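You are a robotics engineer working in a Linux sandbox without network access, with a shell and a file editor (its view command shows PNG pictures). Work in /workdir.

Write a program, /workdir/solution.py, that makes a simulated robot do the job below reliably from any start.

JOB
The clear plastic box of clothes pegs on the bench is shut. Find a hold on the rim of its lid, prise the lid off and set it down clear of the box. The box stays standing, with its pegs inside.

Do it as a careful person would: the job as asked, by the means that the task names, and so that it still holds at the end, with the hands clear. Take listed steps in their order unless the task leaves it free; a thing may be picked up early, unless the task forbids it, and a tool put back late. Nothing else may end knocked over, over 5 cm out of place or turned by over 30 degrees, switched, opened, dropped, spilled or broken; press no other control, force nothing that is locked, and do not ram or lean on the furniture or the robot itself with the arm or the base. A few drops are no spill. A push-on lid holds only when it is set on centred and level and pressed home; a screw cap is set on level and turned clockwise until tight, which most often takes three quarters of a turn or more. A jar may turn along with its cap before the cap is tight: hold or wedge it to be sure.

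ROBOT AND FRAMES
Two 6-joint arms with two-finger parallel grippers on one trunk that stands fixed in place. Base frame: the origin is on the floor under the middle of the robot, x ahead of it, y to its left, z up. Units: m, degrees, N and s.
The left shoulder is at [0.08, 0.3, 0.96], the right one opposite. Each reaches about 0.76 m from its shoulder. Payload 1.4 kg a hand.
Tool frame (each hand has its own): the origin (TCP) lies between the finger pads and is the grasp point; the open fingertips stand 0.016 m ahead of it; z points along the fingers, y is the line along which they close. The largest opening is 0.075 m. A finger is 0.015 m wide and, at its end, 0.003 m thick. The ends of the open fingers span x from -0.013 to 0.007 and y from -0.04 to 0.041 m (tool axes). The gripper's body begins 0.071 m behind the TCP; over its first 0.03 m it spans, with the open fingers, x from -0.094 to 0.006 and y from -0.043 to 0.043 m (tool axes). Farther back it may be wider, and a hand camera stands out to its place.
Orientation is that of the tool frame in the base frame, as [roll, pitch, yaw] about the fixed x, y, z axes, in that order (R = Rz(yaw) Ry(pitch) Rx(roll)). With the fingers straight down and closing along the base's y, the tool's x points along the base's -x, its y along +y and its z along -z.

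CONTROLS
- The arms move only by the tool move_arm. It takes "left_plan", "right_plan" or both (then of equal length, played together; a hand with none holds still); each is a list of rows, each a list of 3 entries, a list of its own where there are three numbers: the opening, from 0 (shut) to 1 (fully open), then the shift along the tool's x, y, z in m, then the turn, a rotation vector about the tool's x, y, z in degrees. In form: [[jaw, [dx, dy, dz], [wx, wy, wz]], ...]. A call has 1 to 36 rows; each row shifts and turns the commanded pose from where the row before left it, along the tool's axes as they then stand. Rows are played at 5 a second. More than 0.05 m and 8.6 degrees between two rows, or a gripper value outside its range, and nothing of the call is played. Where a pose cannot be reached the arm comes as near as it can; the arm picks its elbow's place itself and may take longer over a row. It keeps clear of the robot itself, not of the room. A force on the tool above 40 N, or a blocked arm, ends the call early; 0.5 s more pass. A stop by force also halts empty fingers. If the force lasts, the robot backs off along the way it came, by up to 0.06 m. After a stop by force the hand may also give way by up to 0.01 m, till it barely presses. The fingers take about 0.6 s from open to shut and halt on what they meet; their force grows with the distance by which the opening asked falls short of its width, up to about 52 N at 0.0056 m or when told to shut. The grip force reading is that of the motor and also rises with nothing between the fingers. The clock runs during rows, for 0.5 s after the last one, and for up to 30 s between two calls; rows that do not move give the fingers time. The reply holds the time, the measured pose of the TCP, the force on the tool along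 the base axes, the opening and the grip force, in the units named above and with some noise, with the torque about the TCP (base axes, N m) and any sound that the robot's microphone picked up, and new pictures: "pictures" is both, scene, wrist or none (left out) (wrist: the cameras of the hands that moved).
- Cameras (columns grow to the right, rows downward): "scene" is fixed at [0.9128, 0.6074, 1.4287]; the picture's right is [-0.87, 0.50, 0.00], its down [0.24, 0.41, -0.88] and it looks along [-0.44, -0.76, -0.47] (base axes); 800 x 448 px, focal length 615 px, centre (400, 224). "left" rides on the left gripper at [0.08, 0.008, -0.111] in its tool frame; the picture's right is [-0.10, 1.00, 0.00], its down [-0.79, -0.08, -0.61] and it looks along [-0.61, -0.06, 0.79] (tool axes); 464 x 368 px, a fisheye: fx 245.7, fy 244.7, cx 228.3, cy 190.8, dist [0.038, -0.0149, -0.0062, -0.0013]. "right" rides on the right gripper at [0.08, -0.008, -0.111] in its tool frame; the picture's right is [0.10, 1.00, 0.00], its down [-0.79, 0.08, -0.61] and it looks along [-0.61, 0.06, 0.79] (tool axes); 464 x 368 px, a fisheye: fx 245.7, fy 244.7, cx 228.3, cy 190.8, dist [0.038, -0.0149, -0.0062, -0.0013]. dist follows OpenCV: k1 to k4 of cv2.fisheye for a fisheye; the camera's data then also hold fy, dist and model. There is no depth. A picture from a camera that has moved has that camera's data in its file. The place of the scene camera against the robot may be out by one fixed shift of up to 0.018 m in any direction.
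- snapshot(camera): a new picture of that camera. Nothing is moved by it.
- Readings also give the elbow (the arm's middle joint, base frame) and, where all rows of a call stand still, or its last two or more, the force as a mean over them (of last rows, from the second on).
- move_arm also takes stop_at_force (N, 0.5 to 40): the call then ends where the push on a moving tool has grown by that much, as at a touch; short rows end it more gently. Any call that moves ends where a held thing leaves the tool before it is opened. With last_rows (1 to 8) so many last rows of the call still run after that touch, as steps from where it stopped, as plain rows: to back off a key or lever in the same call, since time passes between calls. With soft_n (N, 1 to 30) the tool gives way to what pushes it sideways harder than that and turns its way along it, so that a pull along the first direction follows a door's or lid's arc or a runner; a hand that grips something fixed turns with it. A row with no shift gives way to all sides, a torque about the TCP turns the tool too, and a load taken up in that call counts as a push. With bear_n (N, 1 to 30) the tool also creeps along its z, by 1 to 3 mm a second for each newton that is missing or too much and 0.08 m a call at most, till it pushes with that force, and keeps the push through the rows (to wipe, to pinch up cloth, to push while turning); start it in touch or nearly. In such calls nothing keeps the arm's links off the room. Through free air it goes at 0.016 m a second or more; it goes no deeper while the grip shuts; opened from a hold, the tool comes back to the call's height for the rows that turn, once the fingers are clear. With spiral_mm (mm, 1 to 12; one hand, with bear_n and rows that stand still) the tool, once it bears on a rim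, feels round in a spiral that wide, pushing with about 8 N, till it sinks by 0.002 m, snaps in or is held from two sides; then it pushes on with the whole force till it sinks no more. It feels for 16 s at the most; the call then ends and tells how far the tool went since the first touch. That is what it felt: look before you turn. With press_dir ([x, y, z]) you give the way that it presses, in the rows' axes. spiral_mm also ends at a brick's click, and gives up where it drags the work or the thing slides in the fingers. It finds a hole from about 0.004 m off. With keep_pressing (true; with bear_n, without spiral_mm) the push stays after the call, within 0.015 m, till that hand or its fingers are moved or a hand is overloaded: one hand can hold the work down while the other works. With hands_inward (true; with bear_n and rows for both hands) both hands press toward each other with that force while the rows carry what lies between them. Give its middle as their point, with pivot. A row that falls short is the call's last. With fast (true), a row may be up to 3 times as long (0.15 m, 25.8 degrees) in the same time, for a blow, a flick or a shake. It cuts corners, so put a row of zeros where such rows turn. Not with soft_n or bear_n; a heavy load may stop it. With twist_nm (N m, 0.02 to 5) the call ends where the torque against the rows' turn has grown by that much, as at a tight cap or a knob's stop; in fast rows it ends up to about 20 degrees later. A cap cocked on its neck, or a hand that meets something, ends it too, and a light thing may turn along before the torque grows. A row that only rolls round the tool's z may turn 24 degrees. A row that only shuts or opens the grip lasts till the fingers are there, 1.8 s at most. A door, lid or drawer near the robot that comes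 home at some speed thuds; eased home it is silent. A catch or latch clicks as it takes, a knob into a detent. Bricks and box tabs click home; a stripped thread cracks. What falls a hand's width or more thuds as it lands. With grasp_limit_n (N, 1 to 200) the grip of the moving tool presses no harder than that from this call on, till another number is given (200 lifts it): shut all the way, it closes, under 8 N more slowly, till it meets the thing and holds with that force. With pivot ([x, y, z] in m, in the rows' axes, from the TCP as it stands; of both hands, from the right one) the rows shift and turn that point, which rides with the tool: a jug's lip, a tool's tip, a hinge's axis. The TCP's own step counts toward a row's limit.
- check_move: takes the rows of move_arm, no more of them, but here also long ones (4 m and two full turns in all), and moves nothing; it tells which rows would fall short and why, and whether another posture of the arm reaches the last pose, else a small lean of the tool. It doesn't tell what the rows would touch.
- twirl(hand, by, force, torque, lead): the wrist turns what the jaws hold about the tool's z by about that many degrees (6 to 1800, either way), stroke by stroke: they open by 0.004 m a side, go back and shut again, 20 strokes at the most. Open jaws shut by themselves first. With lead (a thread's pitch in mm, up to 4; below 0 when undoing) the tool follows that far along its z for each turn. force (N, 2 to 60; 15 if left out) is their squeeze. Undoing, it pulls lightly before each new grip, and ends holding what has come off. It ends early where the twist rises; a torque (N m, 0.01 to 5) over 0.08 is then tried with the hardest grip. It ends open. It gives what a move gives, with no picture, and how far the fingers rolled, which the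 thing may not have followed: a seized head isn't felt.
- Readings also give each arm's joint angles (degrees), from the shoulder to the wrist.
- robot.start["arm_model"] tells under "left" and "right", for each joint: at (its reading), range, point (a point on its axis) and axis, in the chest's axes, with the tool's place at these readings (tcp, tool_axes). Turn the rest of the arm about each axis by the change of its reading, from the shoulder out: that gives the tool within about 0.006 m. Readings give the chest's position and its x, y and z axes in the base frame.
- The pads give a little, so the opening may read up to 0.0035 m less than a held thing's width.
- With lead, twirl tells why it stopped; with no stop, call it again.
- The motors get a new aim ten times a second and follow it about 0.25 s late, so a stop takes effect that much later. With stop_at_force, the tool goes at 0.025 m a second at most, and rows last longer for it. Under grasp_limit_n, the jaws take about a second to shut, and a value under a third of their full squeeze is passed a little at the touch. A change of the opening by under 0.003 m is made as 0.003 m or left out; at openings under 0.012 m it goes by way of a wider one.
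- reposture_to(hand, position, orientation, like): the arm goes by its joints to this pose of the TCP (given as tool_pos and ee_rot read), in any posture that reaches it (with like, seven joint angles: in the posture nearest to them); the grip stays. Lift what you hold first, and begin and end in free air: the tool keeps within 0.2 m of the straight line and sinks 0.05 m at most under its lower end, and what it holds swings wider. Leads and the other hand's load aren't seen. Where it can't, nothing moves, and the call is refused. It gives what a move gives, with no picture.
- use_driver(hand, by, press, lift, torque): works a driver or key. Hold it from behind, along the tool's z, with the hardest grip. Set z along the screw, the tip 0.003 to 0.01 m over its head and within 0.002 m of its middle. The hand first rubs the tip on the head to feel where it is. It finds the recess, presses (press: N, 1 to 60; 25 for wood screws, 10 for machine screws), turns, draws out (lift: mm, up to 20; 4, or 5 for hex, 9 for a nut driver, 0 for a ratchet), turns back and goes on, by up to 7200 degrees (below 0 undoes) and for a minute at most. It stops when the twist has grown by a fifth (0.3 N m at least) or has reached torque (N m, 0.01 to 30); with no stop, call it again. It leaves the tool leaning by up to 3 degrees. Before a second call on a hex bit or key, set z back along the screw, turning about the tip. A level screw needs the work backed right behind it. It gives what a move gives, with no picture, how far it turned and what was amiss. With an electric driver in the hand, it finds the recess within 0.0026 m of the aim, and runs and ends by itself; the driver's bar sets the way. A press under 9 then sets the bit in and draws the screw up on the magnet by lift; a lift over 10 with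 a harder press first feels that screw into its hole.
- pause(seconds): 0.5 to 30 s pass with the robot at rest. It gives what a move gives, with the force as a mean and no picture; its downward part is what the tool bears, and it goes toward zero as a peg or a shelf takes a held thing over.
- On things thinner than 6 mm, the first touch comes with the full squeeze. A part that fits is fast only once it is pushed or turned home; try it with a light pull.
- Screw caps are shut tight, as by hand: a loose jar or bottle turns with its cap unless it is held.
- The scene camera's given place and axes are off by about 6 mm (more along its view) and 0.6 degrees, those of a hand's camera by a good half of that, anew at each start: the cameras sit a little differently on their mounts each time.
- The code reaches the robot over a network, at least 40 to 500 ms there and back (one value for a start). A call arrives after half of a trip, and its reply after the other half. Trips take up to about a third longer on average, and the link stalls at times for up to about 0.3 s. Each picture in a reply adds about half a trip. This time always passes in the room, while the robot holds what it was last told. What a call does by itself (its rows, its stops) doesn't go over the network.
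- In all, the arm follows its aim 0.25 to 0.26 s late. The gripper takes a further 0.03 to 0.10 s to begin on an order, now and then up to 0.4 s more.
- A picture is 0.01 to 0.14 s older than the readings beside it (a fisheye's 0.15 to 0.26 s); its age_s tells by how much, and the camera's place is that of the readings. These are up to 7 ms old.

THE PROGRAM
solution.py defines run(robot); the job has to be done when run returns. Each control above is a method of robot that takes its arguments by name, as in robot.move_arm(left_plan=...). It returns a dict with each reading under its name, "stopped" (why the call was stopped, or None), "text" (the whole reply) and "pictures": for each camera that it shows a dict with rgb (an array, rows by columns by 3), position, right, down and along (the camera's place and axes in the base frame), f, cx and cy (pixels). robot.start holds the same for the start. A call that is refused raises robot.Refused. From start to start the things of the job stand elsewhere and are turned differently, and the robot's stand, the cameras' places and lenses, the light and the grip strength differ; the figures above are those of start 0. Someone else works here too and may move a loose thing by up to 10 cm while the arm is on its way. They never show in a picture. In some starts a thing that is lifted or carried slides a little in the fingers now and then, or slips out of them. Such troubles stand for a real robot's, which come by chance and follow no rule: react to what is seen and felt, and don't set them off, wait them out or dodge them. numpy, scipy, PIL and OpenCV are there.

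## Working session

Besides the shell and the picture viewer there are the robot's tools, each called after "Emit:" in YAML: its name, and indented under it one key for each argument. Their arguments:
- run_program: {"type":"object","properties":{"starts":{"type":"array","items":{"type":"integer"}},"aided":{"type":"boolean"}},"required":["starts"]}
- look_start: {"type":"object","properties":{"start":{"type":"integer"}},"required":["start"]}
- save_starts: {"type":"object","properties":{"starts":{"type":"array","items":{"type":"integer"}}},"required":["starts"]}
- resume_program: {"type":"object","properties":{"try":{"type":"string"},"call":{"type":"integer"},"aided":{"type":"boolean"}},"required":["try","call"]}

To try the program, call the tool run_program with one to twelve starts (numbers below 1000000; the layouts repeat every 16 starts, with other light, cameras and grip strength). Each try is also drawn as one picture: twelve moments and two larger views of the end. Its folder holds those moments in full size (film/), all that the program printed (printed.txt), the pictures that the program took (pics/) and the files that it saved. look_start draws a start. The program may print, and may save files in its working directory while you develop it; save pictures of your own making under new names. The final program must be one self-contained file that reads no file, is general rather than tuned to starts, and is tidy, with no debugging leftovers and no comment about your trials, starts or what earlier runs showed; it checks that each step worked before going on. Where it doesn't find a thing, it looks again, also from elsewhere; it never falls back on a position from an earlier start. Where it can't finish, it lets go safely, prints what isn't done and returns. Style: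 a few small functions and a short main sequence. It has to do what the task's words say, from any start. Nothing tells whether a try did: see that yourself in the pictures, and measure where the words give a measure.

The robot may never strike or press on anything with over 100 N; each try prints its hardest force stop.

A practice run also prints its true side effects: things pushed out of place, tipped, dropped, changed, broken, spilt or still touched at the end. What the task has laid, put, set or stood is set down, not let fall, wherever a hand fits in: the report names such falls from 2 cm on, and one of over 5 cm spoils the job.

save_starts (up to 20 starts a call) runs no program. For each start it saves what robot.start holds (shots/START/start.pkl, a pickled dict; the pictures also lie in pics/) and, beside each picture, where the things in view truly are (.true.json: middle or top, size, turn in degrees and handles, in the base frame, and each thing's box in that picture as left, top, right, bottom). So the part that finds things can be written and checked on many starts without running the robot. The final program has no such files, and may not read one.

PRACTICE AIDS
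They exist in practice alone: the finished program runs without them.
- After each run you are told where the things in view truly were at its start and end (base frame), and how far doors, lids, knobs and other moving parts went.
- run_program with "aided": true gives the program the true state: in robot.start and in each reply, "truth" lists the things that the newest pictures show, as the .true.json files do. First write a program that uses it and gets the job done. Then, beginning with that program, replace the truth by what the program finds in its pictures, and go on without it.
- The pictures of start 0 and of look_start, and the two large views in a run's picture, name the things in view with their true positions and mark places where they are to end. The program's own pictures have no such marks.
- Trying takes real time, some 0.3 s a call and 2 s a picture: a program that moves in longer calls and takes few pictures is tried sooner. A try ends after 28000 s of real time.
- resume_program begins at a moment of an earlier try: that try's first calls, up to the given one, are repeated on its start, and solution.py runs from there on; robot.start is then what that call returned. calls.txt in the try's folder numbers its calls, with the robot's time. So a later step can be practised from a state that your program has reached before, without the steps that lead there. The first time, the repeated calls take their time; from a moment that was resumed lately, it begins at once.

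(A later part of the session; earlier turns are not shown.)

```bash
cd /workdir && ls dev && cat dev/build.sh dev/final.sh dev/x4.py dev/x3.py dev/aid.py
```

```text
aid.py
build.sh
chk.py
core.py
core_old.py
dbg.py
e1.py
e10.py
e11.py
e12.py
e13.py
e14.py
e15.py
e2.py
e3.py
e4.py
e5.py
e6.py
e7.py
e8.py
e9.py
feas.py
feas2.py
final.sh
last.sh
lastn.sh
lib.py
main.py
main_027.py
main_032.py
main_035.py
mk.sh
mock.py
mont.py
resid.py
sum.sh
t1.py
t10.py
t11.py
t12.py
t13.py
t14.py
t15.py
t16.py
t17.py
t18.py
t19.py
t2.py
t20.py
t21.py
t22.py
t23.py
t24.py
t25.py
t26.py
t27.py
t28.py
t29.py
t3.py
t30.py
t4.py
t5.py
t6.py
t7.py
t8.py
t9.py
tint.py
tint2.py
top.py
vis.py
vt.py
x1.py
x2.py
x3.py
x4.py
#!/bin/bash
# dev build: core + aid, keeping the last reply for traces
cd /workdir/dev; cat "$@" | sed 's/^        self.popped |= /        self.last = reply\n&/' > /workdir/solution.py
#!/bin/bash
# the final program: main.py without its log hooks
cd /workdir; grep -vE '^\s+(trace|say|keep|dump|log_look|log_sight|log_lid|log_near)\(' dev/main.py > solution.py; python3 -m py_compile solution.py && wc -l solution.py
# dev only: the box does not follow the loose lid back
_slide_box = slide_box
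def slide_box(rig, grip, to, down=0.0):
    if not down: return _slide_box(rig, grip, to)
    to.centre, to.azimuth = grip.centre, grip.azimuth
# dev only: let the lid fall part way through the carry
_set_down = set_down
def set_down(rig, grip, box, home, view):
    if getattr(rig, 'dropped', 0): return _set_down(rig, grip, box, home, view)
    rig.dropped = 1; arm = grip.holder
    plan = next(plan for plan in (laying_poses(grip, s) for s in free_spots(grip, box, home, view)) if all(arm.reaches(*pose) for pose in plan))
    p0, R0, _ = arm.aim; part = PARTS[int(abs(arm.zero.sum() + rig.arms[0].tool[0].sum()) * 1e4) % len(PARTS)]
    R = R0 @ turned(rotvec(R0.T @ plan[0][1]) * part); p = p0 + (plan[0][0] - p0) * part
    rig.move({arm: (p, R, 0.0)}, step=0.025)
    rig.move({arm: (p - level(R[:, 2]) * 0.02, R, 0.05)}, rows=1, hold=2, may_stop=True)
    say('dropped at', part)
    raise Failed('dropped')
PARTS = [0.1, 0.2, 0.3, 0.38, 0.46, 0.55]
import pickle, copy
SHOTS = []; TRUTH = {}
def say(*a):
    with open('say.txt', 'a') as f: print(*a, file=f)
def things(reply):
    tr = reply.get('truth'); tr = tr['things'] if isinstance(tr, dict) else tr or []
    return {('lid' if 'lid' in t['name'] else 'box'): t for t in tr if t['name'].startswith('storage')}
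def brief(t): return ' '.join(f"{k} {[round(1000*x) for x in v['centre']]} {v['yaw']:.0f} t{v['tilt']}" for k, v in sorted(t.items()))
_view = Rig.view
def _view2(self, arm=None):
    snap = self.robot.snapshot; got = []
    name = arm.name if arm else 'scene'
    reply = snap(camera=name)
    v = View(reply['pictures'][name], arm); v.truth = things(reply); v.tool = arm and (arm.p, arm.R, arm.gap); v.name = name
    return v
Rig.view = _view2
def keep(tag, v): SHOTS.append(dict(tag=tag, name=v.name, pic=v.picture, truth=v.truth, tool=v.tool))
def err(v, g, s):
    t = v.truth.get('box')
    e = f"{np.round((g[:2]-t['centre'][:2])*1000)} {(np.degrees(g[2])-t['yaw']+90)%180-90:.1f}" if t else f"at {np.round(g[:2]*1000)} {np.degrees(g[2]):.0f}"
    return f"{v.name} s{s:.2f} e{e} tilt{np.degrees(g[3:5]).round(1)} dz{g[5]*1000:.0f}"
def log_look(views, found):
    for v in views: keep('look', v)
    say('look', brief(views[0].truth), ' | '.join(err(v, *f) for v, f in zip(views, found)))
def log_sight(v, g, s, tag='sight'): keep(tag, v); say(tag, err(v, g, s))
def desc(p): return f"{np.round(p[:3]*1000)} yaw {bearing(lid_axes(p)[:,0])%180:.0f} t{np.degrees(np.linalg.norm(p[3:5])):.0f}"
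def log_lid(lid, s, box): say('lid', desc(lid), f's{s:.2f} clear {clearance(lid[[0,1,5]], box):.3f}')
def log_near(v, lid, seen, s, hold):
    keep('near', v); SHOTS[-1].update(lid=lid, seen=seen); z = at_lid(seen, hold)[1][:, 2]
    say('near', v.name, f's{s:.2f}', desc(seen), 'shift', np.round((seen - lid)[:3] * 1000), np.round(np.degrees((seen - lid)[3:])), f'head {bearing(z):.0f} dip {-np.degrees(np.arcsin(z[2])):.0f}')
def trace(rig, grip, tag, want=None, arm=None):
    if tag[0] == 'N':
        r = rig.last; a = grip.prier; R = a.tilt.T @ a.R; tip = a.p - a.offset + R @ fingertip(R, a.gap, 1); F = np.array(r[a.name + '_ft_force']); G = np.array(r[grip.holder.name + '_ft_force'])
        s = f"n{(tip-grip.centre)@grip.across*1000:.0f} t{(tip-grip.centre)@grip.along*1000:.0f} z{tip[2]*1000:.0f} lean {-np.degrees(np.arcsin(R[:,1]@grip.across))*np.sign(R[2,1]):.1f} gap {a.gap*1000:.1f}/{r[a.name+'_grasp_force']:.0f} F {-F@grip.across:.0f},{-F@grip.along:.0f},{-F[2]:.0f} B {G@grip.across:.0f},{G[2]:.0f} {'POP' if rig.popped else ''}"
    else:
        a = arm or grip.holder
        s = f"gap {grip.holder.gap*1000:.1f} " + ('' if want is None else f"off {np.round((a.p-want)*1000)} ")
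        if tag != 'short' and 'truth' in rig.last: s += brief(things(rig.robot.snapshot(camera='scene')))
    say(tag, s, (rig.last['stopped'] or '')[:90], *[l for l in rig.last['text'].split('\n') if 'short' in l or 'heard' in l])
def dump(): pickle.dump(SHOTS, open('shots.pkl', 'wb'))
_like = View.likeness
def _like2(self, other, g):
    r = _like(self, other, g); keep('lifted', other); say('likeness', round(r, 2)); return r
View.likeness = _like2
```

```bash
cd /workdir && wc dev/main.py && sed -n 1,420p dev/main.py
```

```text
  908  5363 41566 dev/main.py
"""Prise the lid off the peg box and set it down on the bench, clear of the box.

One hand, the holder, pinches the lid's rim. The other, the prier, pushes on the opposite wall with its
lower fingertip and spreads its jaws, so that the upper finger lifts the rim while the wall is held down.
"""
from dataclasses import dataclass, replace
from itertools import product

import cv2
import numpy as np
from scipy.ndimage import distance_transform_edt, map_coordinates
from scipy.spatial.distance import cdist
from scipy.spatial.transform import Rotation

HANDS = ("left", "right")
UP = np.array([0.0, 0.0, 1.0])
ROUNDS = 8

# The bench and the box, in metres.
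BENCH_Z, BENCH_FRONT = 0.835, 0.45
LID_SIZE = np.array([0.184, 0.236])
BOX_HEIGHT, SKIRT_HEIGHT, LID_THICKNESS = 0.124, 0.118, 0.013
SKIRT_Z = BENCH_Z + SKIRT_HEIGHT
OVERHANG = 0.007
WALL_LEAN = 0.1
LIFT = 0.085
BITE = 0.018

# The robot.
OPEN = 0.075
HOOK_GAP = 0.059
PRYING_REACH = 0.68
JOINTS = [0, 1, 3, 4, 5, 6]
STIFFNESS = np.array([80.0, 80.0, 80.0, 10.0, 10.0, 10.0])
FINGER = [(0.016, -0.013, 0.003), (-0.02, -0.04, 0.012), (-0.05, -0.08, 0.024), (-0.071, -0.094, 0.024)]
PALM = (-0.094, -0.044, 0.006), (-0.045, 0.0, 0.045), (-0.071, -0.1, -0.13)
WRIST = (-0.085, -0.005), (-0.04, 0.04), (-0.17, -0.22)
CAMERA = (0.06, 0.1), (-0.025, 0.025), (-0.105, -0.135)


class Failed(Exception):
    """A step did not work."""


# ---------------------------------------------------------------- geometry

def unit(v):
    return np.asarray(v, float) / np.linalg.norm(v)


def level(v):
    return unit(v * [1, 1, 0])


def heading(degrees):
    return np.array([np.cos(np.radians(degrees)), np.sin(np.radians(degrees)), 0.0])


def bearing(v):
    return np.degrees(np.arctan2(v[1], v[0]))


def turned(rotvec):
    return Rotation.from_rotvec(rotvec).as_matrix()


def rotvec(R):
    return Rotation.from_matrix(R).as_rotvec()


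def frame(direction, dip, x):
    """Tool orientation with the fingers along a level direction, dipped by degrees, and the camera towards x."""
    z = unit(direction) * np.cos(np.radians(dip)) - UP * np.sin(np.radians(dip))
    x = unit(x - z * (x @ z))
    return np.column_stack([x, np.cross(z, x), z])


def dipped(R, degrees):
    return turned(unit(np.cross(UP, R[:, 2])) * np.radians(degrees)) @ R


# ---------------------------------------------------------------- the robot

def hand_parts(gap):
    """Points on the two fingers, the palm, the wrist and the camera, in the tool's frame."""
    finger = np.array([[x, gap / 2 + y, z] for z, back, thick in FINGER for x in np.linspace(back, 0.007, 4) for y in (0, thick)])
    return [finger, finger * [1, -1, 1], *(np.array(list(product(*part))) for part in (PALM, WRIST, CAMERA))]


class Arm:
    """One arm: its kinematics, its last readings, their error, and the pose it was last told."""

    def __init__(self, name, start):
        model = start["arm_model"][name]
        chest, origin = np.array(start["chest axes"]).T, np.array(start["chest position"])
        self.name = name
        self.side = 1 if name == "left" else -1
        self.zero = np.radians(model["at"])[JOINTS]
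        self.limits = np.radians(model["range"])[JOINTS].T
        self.points = np.array(model["point"])[JOINTS] @ chest.T + origin
        self.axes = np.array([unit(chest @ a) for a in np.array(model["axis"])[JOINTS]])
        self.tool = chest @ model["tcp"] + origin, turned(rotvec(chest @ np.array(model["tool_axes"]).T))
        self.offset, self.tilt, self.lifted_from = np.zeros(3), np.eye(3), None
        self.read(start)
        self.aim = self.p, self.R, OPEN

    def read(self, reply):
        self.p = np.array(reply[self.name + "_tool_pos"])
        self.R = Rotation.from_euler("xyz", reply[self.name + "_ee_rot"], degrees=True).as_matrix()
        self.q = np.radians(reply[self.name + "_joint angles"])[JOINTS]
        self.gap = reply[self.name + "_finger_gap"]

    def rebase(self):
        """Count further moves from where the unloaded tool has come to rest."""
        self.aim = self.p, self.R, self.aim[2]

    def holds_rim(self):
        return -0.006 < self.gap - LID_THICKNESS < 0.004

    def corrected(self, p, R):
        """What the readings say when the tool truly is at p, R."""
        return p + self.offset, self.tilt @ R

    def forward(self, q):
        """Tool position and orientation, and a point on and the direction of each joint's axis."""
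        R, t, points, axes = np.eye(3), np.zeros(3), [], []
        for point, axis, turn in zip(self.points, self.axes, turned(self.axes * (q - self.zero)[:, None])):
            points.append(R @ point + t)
            axes.append(R @ axis)
            t, R = t + R @ (point - turn @ point), R @ turn
        return R @ self.tool[0] + t, R @ self.tool[1], np.array(points), np.array(axes)

    def inverse(self, p, R):
        """Joint angles for a tool pose, and by how much they miss it."""
        q = self.q
        for _ in range(40):
            at, facing, points, axes = self.forward(q)
            miss = np.r_[p - at, 0.2 * rotvec(R @ facing.T)]
            if np.linalg.norm(miss) < 1e-4:
                break
            J = np.vstack([np.cross(axes, at - points).T, 0.2 * axes.T])
            step = np.linalg.solve(J.T @ J + 1e-4 * np.eye(6), J.T @ miss)
            q = np.clip(q + step * min(1.0, 0.4 / np.abs(step).max()), *self.limits)
        return q, np.linalg.norm(miss)

    def reaches(self, p, R):
        """Whether the tool can take a pose with the wrist well away from its singular postures."""
        q, miss = self.inverse(p, R)
        return miss < 0.001 and np.sin(q[4]) > 0.35

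    def pushing(self, p, R, force, at):
        """The pose to command so that the soft arm rests at p, R while it pushes with force at a point."""
        q = self.inverse(p, R)[0]
        points, axes = self.forward(q)[2:]
        return self.forward(np.clip(q + np.cross(axes, at - points) @ force / STIFFNESS, *self.limits))[:2]


class Rig:
    """Both arms, moved through absolute poses, and the cameras."""

    def __init__(self, robot):
        self.robot = robot
        self.arms = [Arm(name, robot.start) for name in HANDS]
        self.popped = False
        self.camera_errors = {}

    def move(self, goals, step=0.04, rows=1, hold=0, may_stop=False):
        """Move the arms {arm: (position, orientation, gap)} in straight lines."""
        for arm, (p, R, _) in goals.items():
            shift, turn = np.linalg.norm(p - arm.aim[0]), np.linalg.norm(rotvec(arm.aim[1].T @ R))
            rows = max(rows, int(np.ceil(max(shift / step, np.degrees(turn) / 8))))
        rows = min(rows, 36 - hold)
        plans = {}
        for arm, (p, R, gap) in goals.items():
            p0, R0, _ = arm.aim
            jaw, turn = min(gap / OPEN, 1.0), rotvec(R0.T @ R) / rows
            plan = [[jaw, ((R0 @ turned(turn * i)).T @ (p - p0) / rows).tolist(), np.degrees(turn).tolist()]
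                    for i in range(rows)]
            plans[arm.name + "_plan"] = plan + [[jaw, [0, 0, 0], [0, 0, 0]]] * hold
        reply = self.robot.move_arm(**plans)
        self.popped |= "pop" in reply["text"]
        for arm in self.arms:
            arm.read(reply)
        for arm, goal in goals.items():
            arm.aim = (arm.p, arm.R, goal[2]) if reply["stopped"] else goal
        if reply["stopped"] and not may_stop:
            raise Failed(f"a move was stopped ({reply['stopped']})")

    def view(self, arm=None):
        """A new picture from an arm's camera, or from the scene camera."""
        name = arm.name if arm else "scene"
        return View(self.robot.snapshot(camera=name)["pictures"][name], arm)


# ---------------------------------------------------------------- seeing

def block(lower, upper):
    """Points on the edges of a round-cornered block, each with the normals of the two faces that meet there.

    lower and upper give its two ends as (width, length, corner radius, height).
    """
    angles = np.radians(np.add.outer([0, 90, 180, 270], [0, 30, 60, 90])).ravel()
    corners = np.repeat([[1, 1], [-1, 1], [-1, -1], [1, -1]], 4, axis=0)
    low, high = (np.c_[corners * (np.array([w, l]) / 2 - r) + r * np.c_[np.cos(angles), np.sin(angles)], [z] * 16]
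                 for w, l, r, z in (lower, upper))
    walls = [unit(np.cross(low[i] - low[i - 1], high[i] - low[i])) for i in range(16)]
    samples = []
    for i in range(16):
        for a, b, other in ((low[i - 1], low[i], -UP), (high[i - 1], high[i], UP), (low[i - 1], high[i - 1], walls[i - 1])):
            count = int(np.ceil(np.linalg.norm(b - a) / 0.012))
            samples += [(a + (b - a) * (k + 0.5) / count, walls[i], other) for k in range(count)]
    return np.array(samples)


OPEN_BOX = block((0.147, 0.199, 0.014, 0.0), (0.171, 0.222, 0.021, BOX_HEIGHT))
SHUT_BOX = np.concatenate([OPEN_BOX[OPEN_BOX[:, 0, 2] < SKIRT_HEIGHT],
                           block((*LID_SIZE, 0.022, SKIRT_HEIGHT), (*LID_SIZE - 0.005, 0.02, SKIRT_HEIGHT + LID_THICKNESS))])
LID = block((*LID_SIZE, 0.022, -LID_THICKNESS / 2), (*LID_SIZE - 0.005, 0.02, LID_THICKNESS / 2))
RIM = np.array([edge[0] for edge in block((*LID_SIZE - 0.013, 0.016, 0.0), (*LID_SIZE, 0.016, 1.0)) if edge[2, 2] == -1])[::2]


def footprint(guess):
    """Places (x, y) that fill the outline of the lid where a guess has it."""
    grid = np.stack(np.meshgrid(*(np.linspace(-1, 1, 15),) * 2), -1).reshape(-1, 2) * LID_SIZE / 2
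    return guess[:2] + grid @ turned(UP * guess[2])[:2, :2].T


def clearance(one, other):
    return cdist(footprint(one), footprint(other)).min()


def way(box, to):
    """The shift and the least turn (x, y, yaw) that take the box from one place to another."""
    return np.array([*to[:2] - box[:2], (to[2] - box[2] + np.pi / 2) % np.pi - np.pi / 2])


def near(box, other, metres, degrees):
    x, y, yaw = way(box, other)
    return np.hypot(x, y) < metres and abs(yaw) < np.radians(degrees)


def lid_axes(lids):
    """The axes of lid poses, which are (x, y, z) of the middle, tilts about x and y, and yaw."""
    return turned(lids[..., 3:] * [1, 1, 0]) @ turned(lids[..., 3:] * UP)


def resting_poses(box):
    """Poses in which a fallen lid can rest: leaning on the box's rim, or level on the box or on the bench."""
    def extent(angle):
        return 0.022 + np.abs([np.cos(np.radians(angle)), np.sin(np.radians(angle))]) @ (LID_SIZE / 2 - 0.022)

    poses = []
    for side, spin, tilt in product(range(0, 360, 10), range(0, 180, 10), np.radians(range(28, 71, 6))):
        if (side % 90 == 0 or spin % 90 == 0) and 2 * extent(spin) * np.sin(tilt) > BOX_HEIGHT - 0.02:
            out, edge = (heading(np.degrees(box[2]) + side + angle) for angle in (0, 90))
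            run = extent(side) - OVERHANG + (BOX_HEIGHT + 0.004) / np.tan(tilt) - extent(spin) * np.cos(tilt)
            middle = [*box[:2], BENCH_Z + extent(spin) * np.sin(tilt)] + out * run
            poses += [[*middle + edge * shift, *edge[:2] * tilt, box[2] + np.radians(side + spin)]
                      for shift in np.arange(-0.12, 0.125, 0.015)]
    for shift in product(np.arange(-0.15, 0.155, 0.015), np.arange(-0.42, 0.425, 0.015)):
        height = SKIRT_HEIGHT + 0.003 if all(np.abs(shift @ turned(UP * box[2])[:2, :2]) < LID_SIZE / 2) else 0.0
        poses += [[*box[:2] + shift, BENCH_Z + height + LID_THICKNESS / 2, 0, 0, yaw] for yaw in np.radians(range(0, 180, 10))]
    return np.array(poses)


def climb(score, guess, spread, seed):
    """Improve a guess by a random search that narrows as it goes; score is also told how far (0 to 1) it has narrowed."""
    random, spread = np.random.default_rng(seed), np.diag(np.square(spread))
    for narrowed in np.linspace(0, 1, 24):
        tries = random.multivariate_normal(guess, spread, 250)
        best = tries[np.argsort(-score(tries, narrowed))[:30]]
        spread = 0.4 * spread + 0.6 * (best - guess).T @ (best - guess) / len(best)
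        guess = best.mean(axis=0)
    return guess


class View:
    """A picture in which the clear plastic is found by its outline: it tints what lies behind it violet.

    A guess is (x, y, yaw) of a model on the bench, then the camera's errors: tilts about x and y, and height.
    """

    def __init__(self, picture, arm):
        self.picture, self.arm, self.trusted = picture, arm, False
        self.position = np.array(picture["position"])
        self.axes = np.array([picture["right"], picture["down"], picture["along"]])
        self.doubt = np.array([0.05, 0.05, 0.012] if arm else [0.01, 0.01, 0.012])
        self.colour = np.log(cv2.GaussianBlur(picture["rgb"].astype(np.float32), (0, 0), 1.0) + 12)
        if arm:
            self.colour[self.own_hand()] = np.nan
        tint, darkness = self.colour[..., 2] - self.colour[..., 1], -0.5 * self.colour[..., 1]
        self.cues = np.stack([tint, darkness, tint + 0.5 * darkness], axis=-1)

    def pixels(self, rays):
        """Rows and columns at which directions in the camera's axes are seen."""
        x, y, z = rays.T
        picture = self.picture
        scale = 1 / np.maximum(z, 1e-3)
        if self.arm:
            r = np.hypot(x, y) + 1e-9
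            angle = np.minimum(np.arctan2(r, z), 1.4)
            scale = angle * np.polyval([*picture["dist"][::-1], 1], angle ** 2) / r
        return picture["cy"] + picture.get("fy", picture["f"]) * y * scale, picture["cx"] + picture["f"] * x * scale

    def sample(self, image, rays, layers):
        return map_coordinates(image, np.broadcast_arrays(*self.pixels(rays), layers), order=1, cval=np.nan)

    def own_hand(self):
        arm, mask = self.arm, np.zeros(self.colour.shape[:2], np.uint8)
        for part in hand_parts(arm.gap)[:3]:
            rows, columns = self.pixels((part @ arm.R.T + arm.p - self.position) @ self.axes.T)
            cv2.fillConvexPoly(mask, cv2.convexHull(np.c_[columns, rows].astype(np.int32)), 1)
        return cv2.dilate(mask, np.ones((7, 7), np.uint8)) > 0

    def place(self, guesses):
        """Where each guess puts the model in the frame of the camera's given place: its foot and its axes."""
        tilt = turned(np.c_[guesses[:, 3:5], np.zeros(len(guesses))])
        foot = np.c_[guesses[:, :2], BENCH_Z + guesses[:, 5]]
        return self.position + np.einsum("nij,nj->ni", tilt, foot - self.position), tilt @ turned(guesses[:, 2:3] * UP)

    def contrast(self, model, foot, R, probe, unseen):
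        """How well (up to 1) the tint falls off across the model's outline in each place; hidden parts count as unseen."""
        points, one, other = model.transpose(1, 0, 2)
        eye = np.einsum("nij,ni->nj", R, self.position - foot)
        facing = [eye @ normal.T > np.sum(points * normal, axis=1) for normal in (one, other)]
        guess, edge = np.nonzero(facing[0] != facing[1])
        outward = (one + other) / np.linalg.norm(one + other, axis=1, keepdims=True)
        to_camera = (self.axes @ R)[guess]
        ray = np.einsum("nij,nj->ni", to_camera, points[edge] - eye[guess])
        step = np.einsum("nij,nj->ni", to_camera, outward[edge]) * probe
        skirt = (np.isclose(points[:, 2], SKIRT_HEIGHT) & (other[:, 2] == -1))[edge]
        fall = self.sample(self.cues, ray - step, skirt) - self.sample(self.cues, ray + step, skirt)
        fall = np.nan_to_num(np.tanh(fall / 0.07), nan=unseen)
        return np.bincount(guess, fall, len(foot)) / np.maximum(np.bincount(guess, minlength=len(foot)), 1)

    def refine(self, model, guess, seed):
        """A better guess, with its score."""
        pixel = np.linalg.norm(self.position - [*guess[:2], BENCH_Z]) / self.picture["f"]

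        def score(tries, narrowed):
            outline = self.contrast(model, *self.place(tries), 0.012 * (1.5 * pixel / 0.012) ** narrowed, 0.7 * narrowed ** 0.5)
            return outline - 0.003 * np.sum((tries[:, 3:] / self.doubt) ** 2, axis=1)

        guess = climb(score, guess, [0.012, 0.012, 0.12, *self.doubt * 0.7], seed)
        return guess, self.contrast(model, *self.place(guess[None]), 2.5 * pixel, 0.4)[0]

    def fit(self, model, guess):
        return max((self.refine(model, guess, seed) for seed in range(3)), key=lambda f: f[1])

    def search(self, model):
        """The best guess for a model on the part of the bench that the arms reach, with its score."""
        xs, ys = np.arange(0.47, 0.8, 0.02), np.arange(-0.35, 0.42, 0.02)
        grid = np.stack(np.meshgrid(xs, ys, np.radians(np.arange(0, 180, 15)), 0, 0, 0), -1).reshape(-1, 6)
        score = self.contrast(model, *self.place(grid), 0.014, 0.0)
        found = []
        for seed in range(6):
            guess = grid[np.argmax(score)]
            found.append(self.refine(model, guess, seed))
            alike = np.abs(np.sin(grid[:, 2] - guess[2])) < 0.6
            score[alike & (np.linalg.norm(grid[:, :2] - guess[:2], axis=1) < 0.05)] = -1
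        return self.fit(model, max(found, key=lambda f: f[1])[0])

    def correct(self, guess, truth):
        """Take out the camera's errors, known from its earlier guess at the box and from where that truly was."""
        (foot,), (R,) = self.place(guess[None])
        error = R @ turned(UP * (guess[2] + way(guess, truth)[2])).T
        self.position, self.axes = [*truth[:2], BENCH_Z] + (self.position - foot) @ error, self.axes @ error
        self.doubt, self.trusted = np.array([0.004, 0.004, 0.004]), True
        return self

    def band(self, lids, probe, every=1):
        """How well (up to 1) a dark, tinted band runs along the rim of each lid pose."""
        to_camera = lid_axes(lids).transpose(0, 2, 1) @ self.axes.T
        ray = ((lids[:, :3] - self.position) @ self.axes.T)[:, None] + RIM[::every] @ to_camera
        step = np.cross(ray, np.gradient(RIM, axis=0)[::every] @ to_camera)
        step *= probe / np.linalg.norm(step, axis=2, keepdims=True)
        one, middle, other = (self.sample(self.cues, ray + k * step, 2) for k in (-1, 0, 1))
        return np.nan_to_num(np.tanh((middle - np.maximum(one, other)) / 0.025), nan=0.1).clip(-0.3).mean(axis=0)

    def fit_lid(self, lid):
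        """A better pose for a lid that is seen from close by, with its score."""
        doubt = np.repeat([0.02, 0.1], 3)

        def score(tries, narrowed):
            outline = self.contrast(LID, tries[:, :3], lid_axes(tries), 0.012 / 6 ** narrowed, 0.5 * narrowed ** 0.5)
            return outline + 0.4 * self.band(tries, 0.018 - 0.006 * narrowed) - 0.005 * np.sum(((tries - lid) / doubt) ** 2, axis=1)

        fits = np.array([climb(score, lid, 0.8 * doubt, seed) for seed in range(6)])
        return max(zip(fits, score(fits, 1)), key=lambda f: f[1])

    def likeness(self, other, guess):
        """How alike (up to 1) another view is at the pixels where this one shows the box's floor with the pegs."""
        foot, R = self.place(guess[None])
        floor = 0.75 * footprint(np.zeros(3)) @ R[0, :, :2].T + foot
        tints = np.array([view.sample(view.cues, (floor - self.position) @ self.axes.T, 0) for view in (self, other)])
        return np.corrcoef(tints[:, np.isfinite(tints).all(axis=0)])[0, 1]

    def room(self, places):
        """How far each place (x, y) is from anything but bare bench."""
        cell, corner = 0.005, places.min(axis=0) - 0.03
        shape = ((places.max(axis=0) + 0.03 - corner) / cell).astype(int)
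        points = np.c_[corner + np.indices(shape).reshape(2, -1).T * cell, np.full(shape.prod(), BENCH_Z)]
        rays = (points - self.position) @ self.axes.T
        colour = np.column_stack([self.sample(self.colour, rays, layer) for layer in range(3)])
        cells = tuple(((places - corner) / cell).round().astype(int).T)
        colour -= np.nanmedian(colour.reshape(*shape, 3)[cells], axis=0)
        light = colour.mean(axis=1)
        bare = (np.abs(light) < 0.3) & (np.linalg.norm(colour - light[:, None], axis=1) < 0.08)
        return distance_transform_edt(bare.reshape(shape), cell)[cells]


def search_lid(views, box):
    """The resting pose of the lid that fits all the views best, with its score."""
    def score(tries, narrowed, every=1):
        return np.mean([view.band(tries, 0.018 - 0.006 * narrowed, every) for view in views], axis=0)

    shifts = np.r_[np.eye(6)[:2], -np.eye(6)[:2], np.zeros((1, 6))] * 0.01
    poses, fits = resting_poses(box) + shifts[:, None], []
    rough = np.concatenate([score(part, 0, every=2) for part in poses])
    poses = poses.reshape(-1, 6)
```

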